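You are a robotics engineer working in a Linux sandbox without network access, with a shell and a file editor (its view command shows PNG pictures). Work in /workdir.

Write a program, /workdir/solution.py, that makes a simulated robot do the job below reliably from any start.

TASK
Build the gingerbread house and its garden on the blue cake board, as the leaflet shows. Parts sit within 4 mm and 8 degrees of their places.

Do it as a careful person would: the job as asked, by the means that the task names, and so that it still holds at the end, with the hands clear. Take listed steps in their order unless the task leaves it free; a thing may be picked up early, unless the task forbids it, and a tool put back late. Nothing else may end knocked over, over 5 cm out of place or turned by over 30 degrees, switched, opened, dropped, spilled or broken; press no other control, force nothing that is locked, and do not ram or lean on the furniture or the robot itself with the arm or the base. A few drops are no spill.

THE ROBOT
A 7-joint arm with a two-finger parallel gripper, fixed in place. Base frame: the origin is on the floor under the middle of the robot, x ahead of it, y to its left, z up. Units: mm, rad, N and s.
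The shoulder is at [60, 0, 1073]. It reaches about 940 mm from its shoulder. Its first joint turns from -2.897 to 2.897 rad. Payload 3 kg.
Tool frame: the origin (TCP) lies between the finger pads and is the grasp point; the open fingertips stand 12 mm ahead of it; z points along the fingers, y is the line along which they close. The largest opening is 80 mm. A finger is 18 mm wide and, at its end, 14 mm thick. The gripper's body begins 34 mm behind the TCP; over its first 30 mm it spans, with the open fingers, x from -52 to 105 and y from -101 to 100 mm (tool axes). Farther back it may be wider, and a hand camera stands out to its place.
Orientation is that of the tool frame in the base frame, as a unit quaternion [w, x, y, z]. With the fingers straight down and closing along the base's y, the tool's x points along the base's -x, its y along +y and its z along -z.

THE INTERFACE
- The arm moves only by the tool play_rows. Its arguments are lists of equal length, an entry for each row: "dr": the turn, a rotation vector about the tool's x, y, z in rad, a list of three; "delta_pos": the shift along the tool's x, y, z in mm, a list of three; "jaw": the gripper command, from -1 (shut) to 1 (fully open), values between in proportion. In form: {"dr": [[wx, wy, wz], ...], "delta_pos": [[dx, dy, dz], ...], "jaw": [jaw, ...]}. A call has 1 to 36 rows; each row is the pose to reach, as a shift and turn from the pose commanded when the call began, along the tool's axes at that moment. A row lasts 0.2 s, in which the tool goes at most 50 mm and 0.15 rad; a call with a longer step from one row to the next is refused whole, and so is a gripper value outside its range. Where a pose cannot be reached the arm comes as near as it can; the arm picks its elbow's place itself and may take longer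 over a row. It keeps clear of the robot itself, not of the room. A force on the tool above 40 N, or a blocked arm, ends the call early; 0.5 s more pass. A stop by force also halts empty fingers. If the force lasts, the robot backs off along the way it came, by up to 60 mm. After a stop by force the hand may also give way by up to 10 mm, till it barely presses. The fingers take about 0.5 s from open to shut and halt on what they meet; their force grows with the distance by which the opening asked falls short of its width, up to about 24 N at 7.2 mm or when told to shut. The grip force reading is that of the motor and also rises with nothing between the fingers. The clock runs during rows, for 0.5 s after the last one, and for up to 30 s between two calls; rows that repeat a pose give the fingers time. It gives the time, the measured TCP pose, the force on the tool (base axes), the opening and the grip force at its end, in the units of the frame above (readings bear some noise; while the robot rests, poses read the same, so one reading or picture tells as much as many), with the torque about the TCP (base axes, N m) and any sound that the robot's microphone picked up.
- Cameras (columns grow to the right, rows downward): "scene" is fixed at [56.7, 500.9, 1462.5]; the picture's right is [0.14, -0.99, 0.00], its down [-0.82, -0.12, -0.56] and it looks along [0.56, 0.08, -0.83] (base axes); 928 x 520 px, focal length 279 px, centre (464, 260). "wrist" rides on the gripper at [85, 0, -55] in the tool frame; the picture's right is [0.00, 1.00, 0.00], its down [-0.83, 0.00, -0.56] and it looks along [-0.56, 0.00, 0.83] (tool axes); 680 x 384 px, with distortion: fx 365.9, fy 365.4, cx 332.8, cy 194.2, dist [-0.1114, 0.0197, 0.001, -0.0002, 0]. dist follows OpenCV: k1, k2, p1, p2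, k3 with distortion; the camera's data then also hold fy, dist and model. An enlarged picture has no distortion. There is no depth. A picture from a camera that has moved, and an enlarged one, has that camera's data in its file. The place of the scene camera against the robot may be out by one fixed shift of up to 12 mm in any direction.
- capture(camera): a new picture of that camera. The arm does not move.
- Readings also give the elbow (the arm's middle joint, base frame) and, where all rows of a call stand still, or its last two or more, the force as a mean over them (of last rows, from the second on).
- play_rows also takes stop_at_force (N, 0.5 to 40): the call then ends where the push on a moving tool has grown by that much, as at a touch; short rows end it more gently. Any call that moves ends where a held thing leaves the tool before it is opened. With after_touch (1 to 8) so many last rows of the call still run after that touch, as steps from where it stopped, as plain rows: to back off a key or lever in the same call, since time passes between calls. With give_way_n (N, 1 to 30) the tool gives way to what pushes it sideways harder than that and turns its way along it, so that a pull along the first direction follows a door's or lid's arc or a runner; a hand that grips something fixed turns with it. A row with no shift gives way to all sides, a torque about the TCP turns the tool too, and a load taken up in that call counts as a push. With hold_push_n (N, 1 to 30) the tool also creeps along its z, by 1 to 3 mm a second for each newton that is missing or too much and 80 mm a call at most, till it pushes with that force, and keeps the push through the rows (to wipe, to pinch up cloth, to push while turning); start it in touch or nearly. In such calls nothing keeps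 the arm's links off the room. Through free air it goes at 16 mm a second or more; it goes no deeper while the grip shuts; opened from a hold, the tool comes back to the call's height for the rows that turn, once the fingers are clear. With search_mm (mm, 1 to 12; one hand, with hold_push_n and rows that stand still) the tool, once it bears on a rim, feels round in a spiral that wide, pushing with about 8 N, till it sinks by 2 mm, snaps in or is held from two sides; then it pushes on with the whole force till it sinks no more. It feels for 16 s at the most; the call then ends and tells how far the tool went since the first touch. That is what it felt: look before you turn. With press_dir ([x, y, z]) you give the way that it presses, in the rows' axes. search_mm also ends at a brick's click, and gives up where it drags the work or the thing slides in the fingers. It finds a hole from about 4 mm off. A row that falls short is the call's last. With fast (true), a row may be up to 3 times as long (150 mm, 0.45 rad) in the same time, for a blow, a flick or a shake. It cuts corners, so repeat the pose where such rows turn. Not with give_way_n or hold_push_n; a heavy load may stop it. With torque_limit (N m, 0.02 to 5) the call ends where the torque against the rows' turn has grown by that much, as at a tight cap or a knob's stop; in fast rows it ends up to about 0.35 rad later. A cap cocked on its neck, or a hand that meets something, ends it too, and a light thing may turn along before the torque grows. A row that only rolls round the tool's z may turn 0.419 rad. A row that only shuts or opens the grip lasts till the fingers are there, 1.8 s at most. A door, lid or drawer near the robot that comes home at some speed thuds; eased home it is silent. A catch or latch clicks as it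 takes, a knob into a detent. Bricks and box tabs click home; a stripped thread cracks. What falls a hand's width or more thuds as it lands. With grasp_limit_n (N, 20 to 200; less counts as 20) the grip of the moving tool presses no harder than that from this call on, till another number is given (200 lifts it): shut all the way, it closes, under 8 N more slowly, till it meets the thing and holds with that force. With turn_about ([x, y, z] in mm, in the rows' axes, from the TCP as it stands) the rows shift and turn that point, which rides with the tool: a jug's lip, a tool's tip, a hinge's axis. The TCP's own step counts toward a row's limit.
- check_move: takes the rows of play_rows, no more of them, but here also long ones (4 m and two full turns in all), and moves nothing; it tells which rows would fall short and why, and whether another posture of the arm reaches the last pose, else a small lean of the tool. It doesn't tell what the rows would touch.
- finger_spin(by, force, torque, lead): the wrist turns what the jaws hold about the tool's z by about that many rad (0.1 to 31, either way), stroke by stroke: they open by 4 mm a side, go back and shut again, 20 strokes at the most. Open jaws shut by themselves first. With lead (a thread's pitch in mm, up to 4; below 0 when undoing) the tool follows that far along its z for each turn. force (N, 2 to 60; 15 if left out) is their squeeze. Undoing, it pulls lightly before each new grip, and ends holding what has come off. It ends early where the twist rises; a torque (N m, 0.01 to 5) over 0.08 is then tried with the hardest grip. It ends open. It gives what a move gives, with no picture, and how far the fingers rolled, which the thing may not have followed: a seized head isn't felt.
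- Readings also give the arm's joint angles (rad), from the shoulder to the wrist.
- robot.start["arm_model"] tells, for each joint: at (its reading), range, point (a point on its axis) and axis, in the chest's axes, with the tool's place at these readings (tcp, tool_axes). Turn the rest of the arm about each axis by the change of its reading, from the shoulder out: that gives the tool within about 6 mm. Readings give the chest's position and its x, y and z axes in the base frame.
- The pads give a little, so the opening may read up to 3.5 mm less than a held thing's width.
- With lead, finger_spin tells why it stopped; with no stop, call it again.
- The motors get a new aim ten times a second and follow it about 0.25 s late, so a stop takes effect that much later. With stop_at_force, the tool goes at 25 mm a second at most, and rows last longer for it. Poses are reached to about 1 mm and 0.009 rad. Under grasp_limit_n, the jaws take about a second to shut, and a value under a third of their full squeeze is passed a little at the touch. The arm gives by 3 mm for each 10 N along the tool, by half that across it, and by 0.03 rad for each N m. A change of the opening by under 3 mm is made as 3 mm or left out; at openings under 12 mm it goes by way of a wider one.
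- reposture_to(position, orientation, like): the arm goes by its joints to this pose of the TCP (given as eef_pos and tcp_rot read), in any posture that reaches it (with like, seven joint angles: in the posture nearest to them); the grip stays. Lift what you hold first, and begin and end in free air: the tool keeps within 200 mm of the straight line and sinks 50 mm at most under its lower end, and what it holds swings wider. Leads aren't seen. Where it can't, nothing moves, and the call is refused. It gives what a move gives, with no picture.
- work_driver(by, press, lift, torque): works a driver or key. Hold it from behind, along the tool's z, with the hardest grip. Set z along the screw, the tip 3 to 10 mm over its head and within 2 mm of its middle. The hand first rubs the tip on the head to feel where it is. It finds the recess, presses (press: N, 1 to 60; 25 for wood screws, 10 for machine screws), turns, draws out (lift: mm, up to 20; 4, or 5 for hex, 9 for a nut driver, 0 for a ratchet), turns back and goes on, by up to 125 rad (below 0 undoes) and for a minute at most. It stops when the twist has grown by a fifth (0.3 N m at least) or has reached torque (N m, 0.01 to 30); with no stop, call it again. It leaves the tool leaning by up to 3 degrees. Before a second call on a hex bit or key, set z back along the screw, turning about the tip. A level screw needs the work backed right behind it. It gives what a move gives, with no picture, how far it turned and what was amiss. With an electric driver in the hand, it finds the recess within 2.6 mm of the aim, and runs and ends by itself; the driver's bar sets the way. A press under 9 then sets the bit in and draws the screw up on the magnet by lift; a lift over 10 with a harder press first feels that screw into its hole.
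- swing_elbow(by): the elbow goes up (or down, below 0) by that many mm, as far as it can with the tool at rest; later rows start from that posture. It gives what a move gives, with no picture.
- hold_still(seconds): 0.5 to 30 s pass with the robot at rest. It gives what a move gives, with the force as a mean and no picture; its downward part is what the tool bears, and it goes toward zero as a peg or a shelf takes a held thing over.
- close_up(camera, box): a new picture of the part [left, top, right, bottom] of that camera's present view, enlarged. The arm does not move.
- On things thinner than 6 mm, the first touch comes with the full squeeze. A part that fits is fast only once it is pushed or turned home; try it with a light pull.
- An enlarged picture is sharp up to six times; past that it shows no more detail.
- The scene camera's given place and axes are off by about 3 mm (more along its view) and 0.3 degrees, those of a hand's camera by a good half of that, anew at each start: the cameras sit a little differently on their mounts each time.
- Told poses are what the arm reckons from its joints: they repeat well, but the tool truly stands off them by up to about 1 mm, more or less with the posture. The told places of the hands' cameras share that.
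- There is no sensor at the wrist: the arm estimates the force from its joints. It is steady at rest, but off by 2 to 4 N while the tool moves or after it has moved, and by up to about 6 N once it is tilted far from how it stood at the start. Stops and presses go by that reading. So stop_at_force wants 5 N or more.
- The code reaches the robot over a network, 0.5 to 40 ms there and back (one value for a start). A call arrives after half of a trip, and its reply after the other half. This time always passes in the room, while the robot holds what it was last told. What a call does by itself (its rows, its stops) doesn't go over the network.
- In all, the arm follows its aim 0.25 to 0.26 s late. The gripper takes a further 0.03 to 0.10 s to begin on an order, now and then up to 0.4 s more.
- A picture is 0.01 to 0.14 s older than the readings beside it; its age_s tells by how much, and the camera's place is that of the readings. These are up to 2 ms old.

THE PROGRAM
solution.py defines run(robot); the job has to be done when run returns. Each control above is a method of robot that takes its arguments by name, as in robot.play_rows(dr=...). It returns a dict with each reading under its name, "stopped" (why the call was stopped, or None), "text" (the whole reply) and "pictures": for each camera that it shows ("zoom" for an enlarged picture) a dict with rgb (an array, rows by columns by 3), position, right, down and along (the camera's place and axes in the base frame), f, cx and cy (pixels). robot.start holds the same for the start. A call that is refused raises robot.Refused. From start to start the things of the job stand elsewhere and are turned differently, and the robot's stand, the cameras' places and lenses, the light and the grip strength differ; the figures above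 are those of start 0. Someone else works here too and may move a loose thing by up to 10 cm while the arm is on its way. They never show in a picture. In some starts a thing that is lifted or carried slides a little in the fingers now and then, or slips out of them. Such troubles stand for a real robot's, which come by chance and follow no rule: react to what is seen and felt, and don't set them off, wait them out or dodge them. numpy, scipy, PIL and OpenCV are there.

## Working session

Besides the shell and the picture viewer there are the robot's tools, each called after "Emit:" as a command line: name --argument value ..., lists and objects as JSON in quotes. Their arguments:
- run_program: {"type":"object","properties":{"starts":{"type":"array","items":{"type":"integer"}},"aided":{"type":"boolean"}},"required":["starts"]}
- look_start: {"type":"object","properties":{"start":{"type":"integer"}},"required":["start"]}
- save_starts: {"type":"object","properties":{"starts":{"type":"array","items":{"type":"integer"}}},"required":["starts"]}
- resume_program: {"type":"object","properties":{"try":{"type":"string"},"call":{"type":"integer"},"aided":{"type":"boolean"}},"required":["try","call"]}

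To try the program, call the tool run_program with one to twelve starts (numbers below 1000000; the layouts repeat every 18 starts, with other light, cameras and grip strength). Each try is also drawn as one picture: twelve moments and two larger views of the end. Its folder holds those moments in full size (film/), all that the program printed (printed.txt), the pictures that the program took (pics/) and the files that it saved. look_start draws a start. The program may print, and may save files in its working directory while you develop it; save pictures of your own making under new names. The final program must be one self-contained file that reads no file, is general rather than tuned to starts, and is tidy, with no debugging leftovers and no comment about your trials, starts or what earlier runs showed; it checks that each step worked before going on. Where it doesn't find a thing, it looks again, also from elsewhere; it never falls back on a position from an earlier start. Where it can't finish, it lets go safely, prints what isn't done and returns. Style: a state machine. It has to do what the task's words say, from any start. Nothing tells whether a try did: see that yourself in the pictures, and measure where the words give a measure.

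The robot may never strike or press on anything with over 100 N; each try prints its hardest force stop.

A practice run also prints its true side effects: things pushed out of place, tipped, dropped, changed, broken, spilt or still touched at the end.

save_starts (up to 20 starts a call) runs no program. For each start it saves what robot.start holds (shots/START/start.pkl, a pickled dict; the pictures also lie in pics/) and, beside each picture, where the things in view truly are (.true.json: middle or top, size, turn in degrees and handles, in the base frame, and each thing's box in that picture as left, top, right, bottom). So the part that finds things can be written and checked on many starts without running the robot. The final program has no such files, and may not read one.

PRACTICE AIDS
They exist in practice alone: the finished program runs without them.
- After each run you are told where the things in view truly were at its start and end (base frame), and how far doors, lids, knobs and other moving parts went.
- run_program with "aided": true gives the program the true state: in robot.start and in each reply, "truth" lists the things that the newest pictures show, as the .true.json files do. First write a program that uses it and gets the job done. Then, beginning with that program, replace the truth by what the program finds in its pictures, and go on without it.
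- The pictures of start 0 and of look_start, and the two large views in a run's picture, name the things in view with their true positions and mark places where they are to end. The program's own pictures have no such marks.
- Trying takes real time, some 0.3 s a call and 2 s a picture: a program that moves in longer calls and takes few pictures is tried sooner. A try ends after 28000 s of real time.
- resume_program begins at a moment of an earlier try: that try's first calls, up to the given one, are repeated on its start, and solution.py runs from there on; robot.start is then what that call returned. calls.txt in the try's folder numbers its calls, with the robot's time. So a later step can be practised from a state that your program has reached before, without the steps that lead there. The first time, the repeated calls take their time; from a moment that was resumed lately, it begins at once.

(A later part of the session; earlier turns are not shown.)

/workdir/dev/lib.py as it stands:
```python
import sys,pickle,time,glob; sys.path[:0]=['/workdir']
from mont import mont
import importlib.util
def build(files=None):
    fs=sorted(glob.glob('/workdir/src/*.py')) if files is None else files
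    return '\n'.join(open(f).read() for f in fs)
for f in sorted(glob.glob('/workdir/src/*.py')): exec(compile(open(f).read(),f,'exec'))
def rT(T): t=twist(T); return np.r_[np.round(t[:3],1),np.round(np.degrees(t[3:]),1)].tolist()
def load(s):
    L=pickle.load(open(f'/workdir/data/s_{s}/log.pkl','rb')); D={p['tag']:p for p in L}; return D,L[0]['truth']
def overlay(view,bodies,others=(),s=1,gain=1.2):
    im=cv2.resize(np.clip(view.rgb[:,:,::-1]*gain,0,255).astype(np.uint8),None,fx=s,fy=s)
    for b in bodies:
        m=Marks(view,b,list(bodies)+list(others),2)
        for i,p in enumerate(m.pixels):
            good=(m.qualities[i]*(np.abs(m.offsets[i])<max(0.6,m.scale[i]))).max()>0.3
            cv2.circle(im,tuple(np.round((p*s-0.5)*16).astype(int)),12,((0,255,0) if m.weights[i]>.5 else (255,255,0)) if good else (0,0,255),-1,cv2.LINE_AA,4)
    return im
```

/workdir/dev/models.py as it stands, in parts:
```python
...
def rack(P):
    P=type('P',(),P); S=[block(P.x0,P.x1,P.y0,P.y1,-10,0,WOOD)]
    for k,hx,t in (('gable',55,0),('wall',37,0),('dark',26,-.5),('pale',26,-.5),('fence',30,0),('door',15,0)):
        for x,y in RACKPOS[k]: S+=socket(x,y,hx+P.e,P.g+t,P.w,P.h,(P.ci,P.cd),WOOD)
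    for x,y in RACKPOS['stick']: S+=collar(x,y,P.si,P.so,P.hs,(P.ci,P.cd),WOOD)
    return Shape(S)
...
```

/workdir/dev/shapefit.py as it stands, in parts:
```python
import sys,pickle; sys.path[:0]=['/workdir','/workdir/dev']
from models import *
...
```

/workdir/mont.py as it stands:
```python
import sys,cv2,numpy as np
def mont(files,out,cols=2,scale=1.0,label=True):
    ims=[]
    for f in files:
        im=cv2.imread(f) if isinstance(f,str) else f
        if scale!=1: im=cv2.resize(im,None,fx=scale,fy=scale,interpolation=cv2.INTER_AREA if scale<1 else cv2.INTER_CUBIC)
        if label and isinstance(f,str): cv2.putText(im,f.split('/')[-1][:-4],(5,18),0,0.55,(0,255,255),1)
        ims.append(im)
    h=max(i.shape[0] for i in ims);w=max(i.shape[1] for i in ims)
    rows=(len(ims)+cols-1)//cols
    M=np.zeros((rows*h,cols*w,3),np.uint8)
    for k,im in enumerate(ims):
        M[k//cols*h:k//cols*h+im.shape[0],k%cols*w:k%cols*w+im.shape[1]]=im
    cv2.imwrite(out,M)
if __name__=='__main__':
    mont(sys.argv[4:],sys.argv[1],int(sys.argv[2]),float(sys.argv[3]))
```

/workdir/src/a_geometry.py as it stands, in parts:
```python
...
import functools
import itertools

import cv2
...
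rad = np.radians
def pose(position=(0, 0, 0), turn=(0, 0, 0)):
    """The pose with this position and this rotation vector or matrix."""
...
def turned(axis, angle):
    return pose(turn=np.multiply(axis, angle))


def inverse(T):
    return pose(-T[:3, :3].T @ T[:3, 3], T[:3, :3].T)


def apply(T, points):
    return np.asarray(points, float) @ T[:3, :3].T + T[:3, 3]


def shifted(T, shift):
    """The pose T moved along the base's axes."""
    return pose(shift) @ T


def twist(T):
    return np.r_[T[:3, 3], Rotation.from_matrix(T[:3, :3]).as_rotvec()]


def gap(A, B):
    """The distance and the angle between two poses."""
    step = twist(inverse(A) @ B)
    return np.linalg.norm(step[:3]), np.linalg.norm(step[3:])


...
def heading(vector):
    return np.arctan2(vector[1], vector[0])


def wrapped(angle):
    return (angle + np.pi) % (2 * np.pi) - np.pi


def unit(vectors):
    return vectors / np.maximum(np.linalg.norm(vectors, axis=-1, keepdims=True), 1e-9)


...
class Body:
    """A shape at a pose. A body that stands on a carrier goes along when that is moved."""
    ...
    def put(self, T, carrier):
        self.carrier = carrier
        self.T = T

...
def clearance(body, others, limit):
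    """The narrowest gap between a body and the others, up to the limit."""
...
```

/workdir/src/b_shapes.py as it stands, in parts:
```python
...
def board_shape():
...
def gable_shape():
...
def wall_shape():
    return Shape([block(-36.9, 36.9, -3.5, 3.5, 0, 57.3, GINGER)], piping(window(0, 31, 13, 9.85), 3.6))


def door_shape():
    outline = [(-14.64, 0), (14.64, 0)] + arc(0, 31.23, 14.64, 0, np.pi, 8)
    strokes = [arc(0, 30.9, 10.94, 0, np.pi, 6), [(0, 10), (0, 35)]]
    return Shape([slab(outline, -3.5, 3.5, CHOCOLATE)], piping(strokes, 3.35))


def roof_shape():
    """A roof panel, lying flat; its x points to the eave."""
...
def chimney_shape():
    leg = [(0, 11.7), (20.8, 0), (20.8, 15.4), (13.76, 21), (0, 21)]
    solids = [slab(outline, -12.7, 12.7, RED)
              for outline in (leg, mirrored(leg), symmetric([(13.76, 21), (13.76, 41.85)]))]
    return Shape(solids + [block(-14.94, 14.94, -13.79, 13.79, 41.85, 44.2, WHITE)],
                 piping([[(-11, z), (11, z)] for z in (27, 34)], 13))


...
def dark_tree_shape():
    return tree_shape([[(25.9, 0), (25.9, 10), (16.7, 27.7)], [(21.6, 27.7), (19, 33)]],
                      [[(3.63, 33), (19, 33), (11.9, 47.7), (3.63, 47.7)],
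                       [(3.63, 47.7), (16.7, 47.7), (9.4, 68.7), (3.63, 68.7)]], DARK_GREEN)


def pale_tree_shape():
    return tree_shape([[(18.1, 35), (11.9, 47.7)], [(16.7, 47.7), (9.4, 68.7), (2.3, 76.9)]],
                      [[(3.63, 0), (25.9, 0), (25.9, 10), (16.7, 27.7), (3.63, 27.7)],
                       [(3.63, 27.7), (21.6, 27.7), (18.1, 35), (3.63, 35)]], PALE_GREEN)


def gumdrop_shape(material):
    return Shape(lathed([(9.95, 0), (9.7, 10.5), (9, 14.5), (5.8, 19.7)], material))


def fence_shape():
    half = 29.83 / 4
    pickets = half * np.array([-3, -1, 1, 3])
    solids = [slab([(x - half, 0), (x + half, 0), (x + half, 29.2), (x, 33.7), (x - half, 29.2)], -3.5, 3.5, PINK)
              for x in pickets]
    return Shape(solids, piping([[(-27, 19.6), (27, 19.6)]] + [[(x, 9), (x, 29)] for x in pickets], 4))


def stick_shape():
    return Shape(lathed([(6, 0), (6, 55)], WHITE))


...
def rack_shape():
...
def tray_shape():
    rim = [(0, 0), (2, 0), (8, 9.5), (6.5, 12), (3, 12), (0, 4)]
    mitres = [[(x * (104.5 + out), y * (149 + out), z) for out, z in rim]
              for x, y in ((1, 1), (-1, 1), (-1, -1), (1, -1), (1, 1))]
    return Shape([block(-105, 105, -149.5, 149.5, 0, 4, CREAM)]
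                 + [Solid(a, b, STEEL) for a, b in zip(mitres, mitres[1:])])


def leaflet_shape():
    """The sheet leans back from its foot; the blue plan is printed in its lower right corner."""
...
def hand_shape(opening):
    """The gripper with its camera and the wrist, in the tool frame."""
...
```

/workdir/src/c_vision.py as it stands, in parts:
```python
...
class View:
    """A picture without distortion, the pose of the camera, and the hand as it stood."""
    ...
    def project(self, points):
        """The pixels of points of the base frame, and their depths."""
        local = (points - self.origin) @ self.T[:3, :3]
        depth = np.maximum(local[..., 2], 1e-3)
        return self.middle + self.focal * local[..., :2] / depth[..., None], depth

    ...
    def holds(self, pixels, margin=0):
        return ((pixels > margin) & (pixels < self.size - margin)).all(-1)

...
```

```bash
cd /workdir; cat > src/d_arm.py <<'E'

# ------------------------------------------------------------------------------ the arm

SHOULDER = np.array([60.0, 0.0, 1073.0])
CAMERA = pose((85, 0, -55), np.array([[0, -0.826, -0.564], [1, 0, 0], [0, -0.564, 0.826]]))
CAMERA_PITCH = rad(34.3)        # between the fingers and the camera's line of sight
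PADS = pose((0, 0, 3))          # the middle of the pads
WHOLE = {'wrist': (0, 0, 680, 384), 'scene': (0, 0, 928, 520)}
MOST_ROWS = 36


def pointing(yaw, tilt=0.0):
    """Fingers down with the camera looking toward yaw, then tilted toward where it looks."""
    return turned(Z, yaw) @ turned(Y, -tilt) @ pose(turn=np.diag([-1.0, 1.0, -1.0]))


def looking_at(target, yaw, pitch, distance):
    """The tool's pose from which the camera sees the target, pitch away from straight down."""
    T = pointing(yaw, pitch - CAMERA_PITCH)
    return shifted(T, target - apply(T @ CAMERA, Z * distance))


def bearing(point):
    return heading(point - SHOULDER)


def posture(T):
    """With the elbow up: the wrist's distance from the shoulder, its bend, and its roll from mid-range."""
    x, z = T[:3, 0], T[:3, 2]
    line = T[:3, 3] - 207 * z - SHOULDER
    line -= 88 * unit(line - (line @ z) * z)
    stretch = np.linalg.norm(line)
    at_wrist = np.arccos(np.clip((393 ** 2 + stretch ** 2 - 327 ** 2) / (2 * 393 * stretch), -1, 1))
    pitch = np.arcsin(line[2] / stretch) - at_wrist - 0.21
    forearm = unit(line * [1, 1, 0]) * np.cos(pitch) + Z * np.sin(pitch)
    hinge = np.cross(forearm, z)
    bend = np.arccos(forearm @ z) * np.sign(np.cross(line, hinge)[2])
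    return stretch, bend, wrapped(0.75 * np.pi + np.arctan2(z @ np.cross(hinge, x), hinge @ x))


def strain(T):
    """How awkward a pose is for the arm; infinite if it is out of the question."""
    stretch, bend, roll = posture(T)
    if stretch > 712 or bend < 0.2 or abs(roll) > 2.6:
        return np.inf
    return (max(stretch - 640, 0) / 35) ** 2 + (max(0.6 - bend, 0) / 0.2) ** 2 + (max(abs(roll) - 1.9, 0) / 0.4) ** 2


def sweep(A, B, stride, turn, eased=False):
    """Poses from A to B, a stride and a turn apart at most, the way round that the wrist allows."""
    def attitude(T):
        axis = np.cross(-Z, T[:3, 2])
        lean = unit(axis) * np.arctan2(np.linalg.norm(axis), -T[2, 2])
        return np.r_[T[:3, 3], lean, heading(-(pose(turn=-lean) @ T)[:3, 0])]

    start, change = attitude(A), attitude(B) - attitude(A)
    allowed = wrapped(bearing(B[:3, 3]) - bearing(A[:3, 3])) - (posture(B)[2] - posture(A)[2])
    change[6] = allowed + wrapped(change[6] - allowed) if gap(A, B)[1] > 0.3 else wrapped(change[6])
    count = max(np.linalg.norm(change[:3]) / stride, (np.linalg.norm(change[3:6]) + abs(change[6])) / turn, 1e-6)
    shares = np.linspace(0, 1, int(np.ceil(count * 1.5 + 1 if eased else count)) + 1)[1:]
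    shares = shares ** 2 * (3 - 2 * shares) if eased else shares
    return [pose(at[:3], at[3:6]) @ pointing(at[6]) for at in start + shares[:, None] * change]


class Arm:
    """Moves the tool, works the jaws and takes pictures."""

    def __init__(self, robot):
        self.robot = robot
        self.opening = 80.0
        self.hand = Body(hand_shape(80), np.eye(4))
        self.correction, self.gains = np.eye(4), np.ones(3)
        self._note(robot.start)

    def _note(self, reply):
        self.width, self.squeeze = reply['width'], reply['grasp_force']
        self.hand.T = pose(reply['eef_pos'], Rotation.from_quat(np.roll(reply['tcp_rot'], -1)).as_matrix())
        self.hand.shape = hand_shape(round(self.width))
        return not reply['stopped']

    @property
    def T(self):
        return self.hand.T

    def _rows(self, poses):
        steps = np.array([twist(inverse(self.T) @ T) for T in poses])
        return dict(delta_pos=steps[:, :3].tolist(), dr=steps[:, 3:].tolist(), jaw=[self.opening / 40 - 1] * len(poses))

    def _play(self, poses, **options):
        return self._note(self.robot.play_rows(**self._rows(poses), **options))

    def reaches(self, poses):
        """Whether the arm can go through these poses in turn."""
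        path = [T for A, B in zip([self.T, *poses], poses) for T in sweep(A, B, 400, 1.0)]
        try:
            return 'would fall short' not in self.robot.check_move(**self._rows(path))
        except self.robot.Refused:
            return False

    def move(self, goal):
        """A straight move through free air; tells whether it arrived."""
        path = sweep(self.T, goal, 45, 0.14, eased=True) + [goal]
        for some in np.array_split(np.array(path), -(-len(path) // MOST_ROWS)):
            if not self._play(some):
                return False
        return gap(self.T, goal)[0] < 6 and gap(self.T, goal)[1] < 0.05

    def settle(self, goal):
        """Takes out what the joints' friction has left of an error."""
        for _ in range(3):
            distance, angle = gap(self.T, goal)
            if distance < 0.55 and angle < 0.005:
                break
            self.move(goal)

    def creep(self, goal, stride, force=6.0):
        """A slow straight move that ends at a touch; tells whether it arrived."""
        path = sweep(self.T, goal, stride, 0.03)
        return all(self._play(some, stop_at_force=force)
                   for some in np.array_split(np.array(path), -(-len(path) // MOST_ROWS)))

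    def jaws(self, opening):
        self.opening = float(np.clip(opening, 0, 80))
        self._play([self.T] * 3)

    def look(self, camera='wrist', box=None):
        """An undistorted picture of a part of the camera's view, by default of all."""
        reply = self.robot.close_up(camera=camera, box=[int(edge) for edge in box or WHOLE[camera]])
        picture, hand = reply['pictures']['zoom'], Body(self.hand.shape, self.T)
        return View(picture, hand, self.correction, self.gains) if camera == 'wrist' else View(picture, hand)

    def look_closer(self, body, whole, margin):
        """An enlarged picture of a body that the whole view shows, in a list; none if it would gain nothing."""
        pixels, depth = whole.project(apply(body.T, body.shape.wires))
        shown = whole.holds(pixels)
        if not shown.any():
            return []
        # The raw picture, in which the box is given, has a longer focal length at its middle.
        flat = (pixels[shown] - whole.middle) / whole.focal
        pixels = whole.middle + 366 * flat * (1 - 0.1 * np.minimum((flat ** 2).sum(1, keepdims=True), 1))
        low, high = pixels.min(0), pixels.max(0)
        share = max(((high - low + 2 * margin * 366 / depth[shown].min()) / whole.size).max(), 1 / 4)
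        if share > 0.8:
            return []
        size = np.array(WHOLE['wrist'][2:])
        corner = np.clip((low + high - share * size) / 2, 0, (1 - share) * size)
        return [self.look(box=[*corner, *(corner + share * size)])]

E
cat > src/e_plan.py <<'E'

# ------------------------------------------------------------------------------ the plan

@dataclass
class Grip:
    pose: np.ndarray    # of the tool in the part's frame
    width: float
    cost: float


@dataclass
class Kind:
    shape: Shape
    symmetry: int       # in how many turns about its z it looks the same
    grips: list
    squeeze: float      # by how much the jaws are asked to shut under its width
    gates: tuple        # the heights over its seat at which it may catch on something
    drops: tuple = (0,)


def grips(width, yaws, spots, tilts, cost=0.0):
    """Grips with the middle of the pads at a spot (x, z) of a part."""
    return [Grip(pose((x, 0, z)) @ pointing(yaw, rad(tilt)) @ inverse(PADS), width, cost + (tilt / 35) ** 2)
            for yaw in yaws for x, z in spots for tilt in tilts]


BY_FACES, BY_EDGES, ALL_ROUND = (0, np.pi), (-np.pi / 2, np.pi / 2), np.arange(16) * np.pi / 8
SLIGHT, STEEP = (0, -12, 12, -24, 24), (0, -12, 12, -22, 22, -30, 30, -37, 37, -45, 45)


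def gumdrop(material):
    return Kind(gumdrop_shape(material), 16, grips(19.5, ALL_ROUND, [(0, 15.5)], STEEP), 3.5, (6,), (0, 1.5, 3))


KINDS = {
    'gable': Kind(gable_shape(), 2, grips(7, BY_FACES, [(0, 84)], SLIGHT), 4.5, (12,)),
    'wall': Kind(wall_shape(), 2, grips(7, BY_FACES, [(0, 47)], SLIGHT), 4.5, (67, 12)),
    'door': Kind(door_shape(), 2, grips(30, BY_EDGES, [(0, 26)], STEEP), 4.5, (9,)),
    'roof': Kind(roof_shape(), 1, grips(28, BY_FACES, [(8.3, 18)], (0,))
                 + grips(28, BY_FACES, [(8.3, 20.5)], STEEP[1:]), 4.5, (10,)),
    'chimney': Kind(chimney_shape(), 2, grips(26, BY_FACES, [(0, 32)], STEEP)
                    + grips(28, BY_EDGES, [(0, 35)], SLIGHT, 0.5), 2.8, (10,)),
    'dark tree': Kind(dark_tree_shape(), 2, grips(6, BY_FACES, [(0, 57)], STEEP), 4.5, (10,)),
    'pale tree': Kind(pale_tree_shape(), 2, grips(6, BY_FACES, [(-15, 53), (15, 53)], (0,))
                      + grips(6, BY_FACES, [(-17, 53), (17, 53)], SLIGHT[1:], 0.5), 4.5, (69, 35, 10)),
    'orange gumdrop': gumdrop(ORANGE),
    'purple gumdrop': gumdrop(PURPLE),
    'yellow gumdrop': gumdrop(YELLOW),
    'fence': Kind(fence_shape(), 2, grips(60, BY_EDGES, [(0, 23), (0, 27)], SLIGHT), 4.5, (9,)),
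    'candy stick': Kind(stick_shape(), 16, grips(12, ALL_ROUND, [(0, 45)], SLIGHT), 4.5, (15,)),
}


class Part(Body):
    def __init__(self, name, T, carrier=None):
        self.name, self.kind = name, KINDS[name]
        super().__init__(self.kind.shape, T, carrier)


@dataclass(eq=False)
class Seat:
    """A part's place on the board, and the way from which it comes in, in its own frame."""
    name: str
    pose: np.ndarray
    way: tuple = (0, 0, 1)
    part: Part = None
    tries: int = 0


def leaflet_steps():
    def at(x, y, z=0.0, yaw=0.0):
        return pose((x, y, z), Z * yaw)

    across, sides = np.pi / 2, (-1, 1)
    on_slope = pose((EAVE[0], 0, EAVE[1]), Y * ROOF_PITCH) @ pose((-42.7, 0, 0))
    return [
        [Seat('gable', at(0, HOUSE_Y + side * 41.9)) for side in sides],
        [Seat('wall', at(side * 51.95, HOUSE_Y, yaw=across)) for side in sides],
        [Seat('door', at(0, -21.53))],
        [Seat('roof', at(0, HOUSE_Y, yaw=yaw) @ on_slope, (-0.15, 0, 1)) for yaw in (0, np.pi)],
        [Seat('chimney', at(0, HOUSE_Y, 95.5))],
        [Seat('dark tree', at(side * 107.9, -24.97, yaw=across)) for side in sides],
        [Seat('pale tree', at(side * 107.9, -24.97)) for side in sides],
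        [Seat('orange gumdrop', at(-46.35, -52.27)), Seat('purple gumdrop', at(0, -56.32)),
         Seat('yellow gumdrop', at(46.35, -52.27))],
        [Seat('fence', at(side * 78.65, -92.54)) for side in sides],
        [Seat('candy stick', at(side * 24.19, -92.55)) for side in sides],
    ]


@dataclass
class Plan:
    part: Part
    seat: Seat
    grip: Grip
    goal: np.ndarray    # the part's pose on the board when it is let go
    way: np.ndarray     # on the board
    pick_opening: float = 0.0
    place_opening: float = 0.0

    def pick(self, height=0.0):
        return shifted(self.part.T @ self.grip.pose, Z * height)

    def over(self, board, height=0.0):
        """The part's pose at a height over its seat."""
        return board.T @ shifted(self.goal, self.way * height)


def room_for_hand(T, way, width, obstacles):
    """The cost of bringing the open hand to a pose along a way, and the opening that suits best."""
    best = np.inf, 0
    for play, cost in ((7, 0), (4.5, 0.4), (3, 1.2)):
        shape, least = hand_shape(round(width + 2 * play)), 8
        for height in (0, 12, 30, 60):
            if least > 1:
                least = clearance(Body(shape, shifted(T, way * height)), obstacles, least)
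        if least > 1:
            best = min(best, (cost + ((8 - least) / 3.5) ** 2, width + 2 * play))
        if least == 8:
            break
    return best


def plans(parts, seats, board, bodies):
    """The ways to bring one of the parts to one of the seats, the best first."""
    known = {}

    def remembered(function, T, *arguments):
        key = function, np.round(T, 2).tobytes()
        if key not in known:
            known[key] = function(T, *arguments)
        return known[key]

    queue = []
    for part, seat in itertools.product(parts, seats):
        kind, way = part.kind, seat.pose[:3, :3] @ seat.way
        for turn, drop in itertools.product(range(kind.symmetry) if part.name == seat.name else (), kind.drops):
            goal = shifted(seat.pose, way * drop) @ turned(Z, 2 * np.pi * turn / kind.symmetry)
            for grip in kind.grips:
                ends = part.T @ grip.pose, board.T @ goal @ grip.pose
                if max(T[2, 2] for T in ends) < -0.55:
                    cost = grip.cost + drop / 3 + sum(remembered(strain, T) - 2 * np.log(-T[2, 2]) for T in ends)
                    queue.append((cost + 3 * seat.tries, len(queue), Plan(part, seat, grip, goal, way)))
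    heapq.heapify(queue)
    while queue and queue[0][0] < np.inf:
        cost, index, plan = heapq.heappop(queue)
        if plan.place_opening:
            yield plan
            continue
        obstacles = [body for body in bodies if body is not plan.part]
        if plan.pick_opening:
            extra, plan.place_opening = remembered(room_for_hand, plan.over(board) @ plan.grip.pose,
                                                   board.T[:3, :3] @ plan.way, plan.grip.width, obstacles)
        else:
            extra, plan.pick_opening = remembered(room_for_hand, plan.pick(), Z, plan.grip.width, obstacles)
        heapq.heappush(queue, (cost + extra, index, plan))


def route(hand, load, goal, obstacles):
    """Waypoints to the goal: up, across and down, no higher than it takes; None if there is no room."""
    start, obstacles = hand.T, [body for body in obstacles if body is not load]
    riders = [(hand.shape, np.eye(4))] + ([(load.shape, load.local)] if load else [])

    def room(T, limit):
        return min(clearance(Body(shape, T @ local), obstacles, limit) for shape, local in riders)

    def raised(T, height, pull):
        inward = -pull * unit((T[:3, 3] - SHOULDER) * [1, 1, 0])
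        return shifted(T, inward + Z * max(height - T[2, 3], 0))

    lowest = min(start[2, 3], goal[2, 3])
    ends = min(room(start, 10), room(goal, 10)) - 1.5
    for pull, rise in sorted(itertools.product((0, 70, 140), range(0, 301, 30)), key=sum):
        first, last = raised(start, lowest + rise, pull), raised(goal, lowest + rise, pull)
        legs = (first, last, 20 if rise else ends + 1), (start, first, ends), (last, goal, ends)
        if all(room(T, least + 1) > least and posture(T)[0] < 715
               for A, B, least in legs for T in sweep(A, B, 18, 0.15)):
            return [first, last, goal]
    return None

E
python3 - <<'E'
s=open('/workdir/src/a_geometry.py').read()
s=s.replace("import itertools\n","import heapq\nimport itertools\nfrom dataclasses import dataclass\n")
open('/workdir/src/a_geometry.py','w').write(s)
E
cat > /tmp/t8.py <<'E'
import sys; sys.path[:0]=['/workdir/dev']
from lib import *
D,tr=load(3)
for t in ('over1','board1','board2','rack1','tray0','leaflet'):
    p=D[t]; T=pose(p['p'],p['R']); print(t,np.round(posture(T),2),p['q'][5],round(p['q'][6]+0.785,2),p['q'][2])
p=D['board1']; print(np.round(inverse(pose(p['p'],p['R']))@View(p,None).told,3))
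for s in map(int,sys.argv[1:]):
    corr,g,Ts=pickle.load(open(f'/tmp/sv{s}.pkl','rb'))
    board=Body(board_shape(),Ts[1]); lf=Body(leaflet_shape(),Ts[2]); rack=Body(rack_shape(),Ts[3]); tray=Body(tray_shape(),Ts[-1])
    parts=[Part(k,rack.T@pose((x,y,0)),rack) for k in RACK_SLOTS for x,y in RACK_SLOTS[k][2]]
    parts+=[Part(n,T) for n,T in zip(['roof','roof','chimney','orange gumdrop','purple gumdrop','yellow gumdrop'],Ts[-7:-1])]
    bodies=[TABLE,board,lf,rack,tray]+parts; out=[]; t0=time.time(); hand=Body(hand_shape(20),pose((400,300,1050))@pointing(0.6))
    for step in leaflet_steps():
        while any(not x.part for x in step):
            t=time.time(); p=next(plans([q for q in parts if q.carrier is not board],[x for x in step if not x.part],board,bodies),None)
            if p is None: out.append(step[0].name+' NOPLAN'); break
            t1=time.time(); T=p.over(board)@p.grip.pose; G=p.grip.pose
            c=[clearance(Body(hand_shape(round(o)),X_),[b for b in bodies if b is not p.part],9) for o,X_ in ((p.pick_opening,p.pick()),(p.place_opening,T))]
            r1=route(hand,None,p.pick(70),bodies); hand.T=p.pick(); p.part.put(p.part.T,hand); hand.T=shifted(hand.T,Z*30)
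            goal=p.over(board,p.part.kind.gates[0]+30)@G; r2=route(hand,p.part,goal,bodies); hand.T=shifted(T,Z*70)
            out.append('%s t%d c%.0f/%.0f s%.1f/%.1f%s%s'%(p.part.name[:6],round(np.degrees(np.arcsin(-G[2,0]))),*c,strain(p.part.T*0+T),strain(r1[-1]) if r1 else -1,'' if r1 else ' R1!','' if r2 else ' R2!')+(' %.0fs'%(time.time()-t) if time.time()-t>3 else ''))
            p.part.put(board.T@p.seat.pose,board); p.seat.part=p.part
    print(s,'%.0fs'%(time.time()-t0),' | '.join(out))
E
OMP_NUM_THREADS=1 python3 /tmp/t8.py 0 8 10
```

```text
over1 [486.1    1.38   0.78] 1.377 0.79 -0.014
board1 [ 4.3261e+02  6.6000e-01 -4.3000e-01] 0.658 -0.47 -0.255
board2 [431.35   0.65   2.  ] 0.651 1.92 -0.394
rack1 [4.7377e+02 9.2000e-01 1.8000e-01] 0.916 0.16 -0.079
tray0 [496.71   0.98   0.78] 0.988 0.67 -0.668
leaflet [361.61   0.68   0.78] 0.696 0.96 -0.295
[[-2.0000e-03 -8.2700e-01 -5.6200e-01  8.5012e+01]
 [ 1.0000e+00 -2.0000e-03 -1.0000e-03 -1.9600e-01]
 [ 0.0000e+00 -5.6200e-01  8.2700e-01 -5.5161e+01]
 [ 0.0000e+00  0.0000e+00  0.0000e+00  1.0000e+00]]
0 18s gable t0 c9/9 s0.0/0.0 | gable t0 c9/9 s0.3/0.0 | wall t0 c7/7 s0.2/0.0 | wall t0 c9/7 s0.5/0.0 | door NOPLAN | roof t0 c9/9 s0.0/0.0 | roof t-12 c9/9 s0.0/0.0 | chimne t-22 c9/6 s0.0/0.0 | dark tree NOPLAN | pale t t0 c9/9 s0.5/0.0 | pale t t-24 c9/9 s0.0/0.0 | orange gumdrop NOPLAN | fence t0 c9/3 s2.7/0.0 | fence NOPLAN | candy  t-12 c9/6 s0.0/0.0 | candy  t-24 c9/9 s0.1/0.0
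8 39s gable t0 c9/9 s0.1/0.0 | gable t12 c9/9 s0.4/0.0 | wall t0 c9/7 s1.1/0.0 | wall t0 c7/7 s1.1/0.0 | door t-12 c5/1 s0.0/0.0 | roof t-12 c9/9 s0.0/0.0 | roof t0 c8/9 s0.0/0.1 | chimne t-12 c9/8 s0.0/0.0 | dark t t-30 c9/6 s0.0/0.0 | dark t t-30 c9/6 s0.0/0.0 | pale t t0 c9/3 s0.1/0.0 | pale t t0 c9/3 s0.1/0.0 | yellow t-22 c3/1 s0.0/0.0 15s | orange t-22 c3/1 s0.0/0.0 10s | purple t22 c3/2 s1.3/0.0 6s | fence t0 c9/3 s0.0/0.1 | fence t0 c9/3 s0.0/0.5 | candy  t-24 c8/9 s0.0/0.0 | candy  t-24 c9/9 s0.0/0.0
10 31s gable t12 c9/9 s0.7/1.5 | gable NOPLAN | wall t0 c9/7 s0.0/0.0 | wall t12 c2/9 s0.0/0.6 | door t0 c8/5 s0.0/0.0 | roof t-37 c7/6 s0.0/2.7 | roof NOPLAN | chimne t12 c9/9 s0.0/0.3 | dark t t-30 c9/6 s0.0/0.0 | dark t t0 c9/7 s2.5/0.0 | pale t t0 c9/3 s0.2/0.0 | pale t t12 c9/3 s0.9/0.0 | orange t-22 c3/3 s0.0/0.0 12s | yellow t12 c3/2 s0.0/0.0 9s | purple t22 c3/2 s0.0/0.0 5s | fence t0 c9/3 s0.2/0.0 | fence t0 c9/3 s1.0/0.0 | candy  t0 c9/9 s0.0/0.0 | candy  t0 c9/7 s0.0/0.0
```

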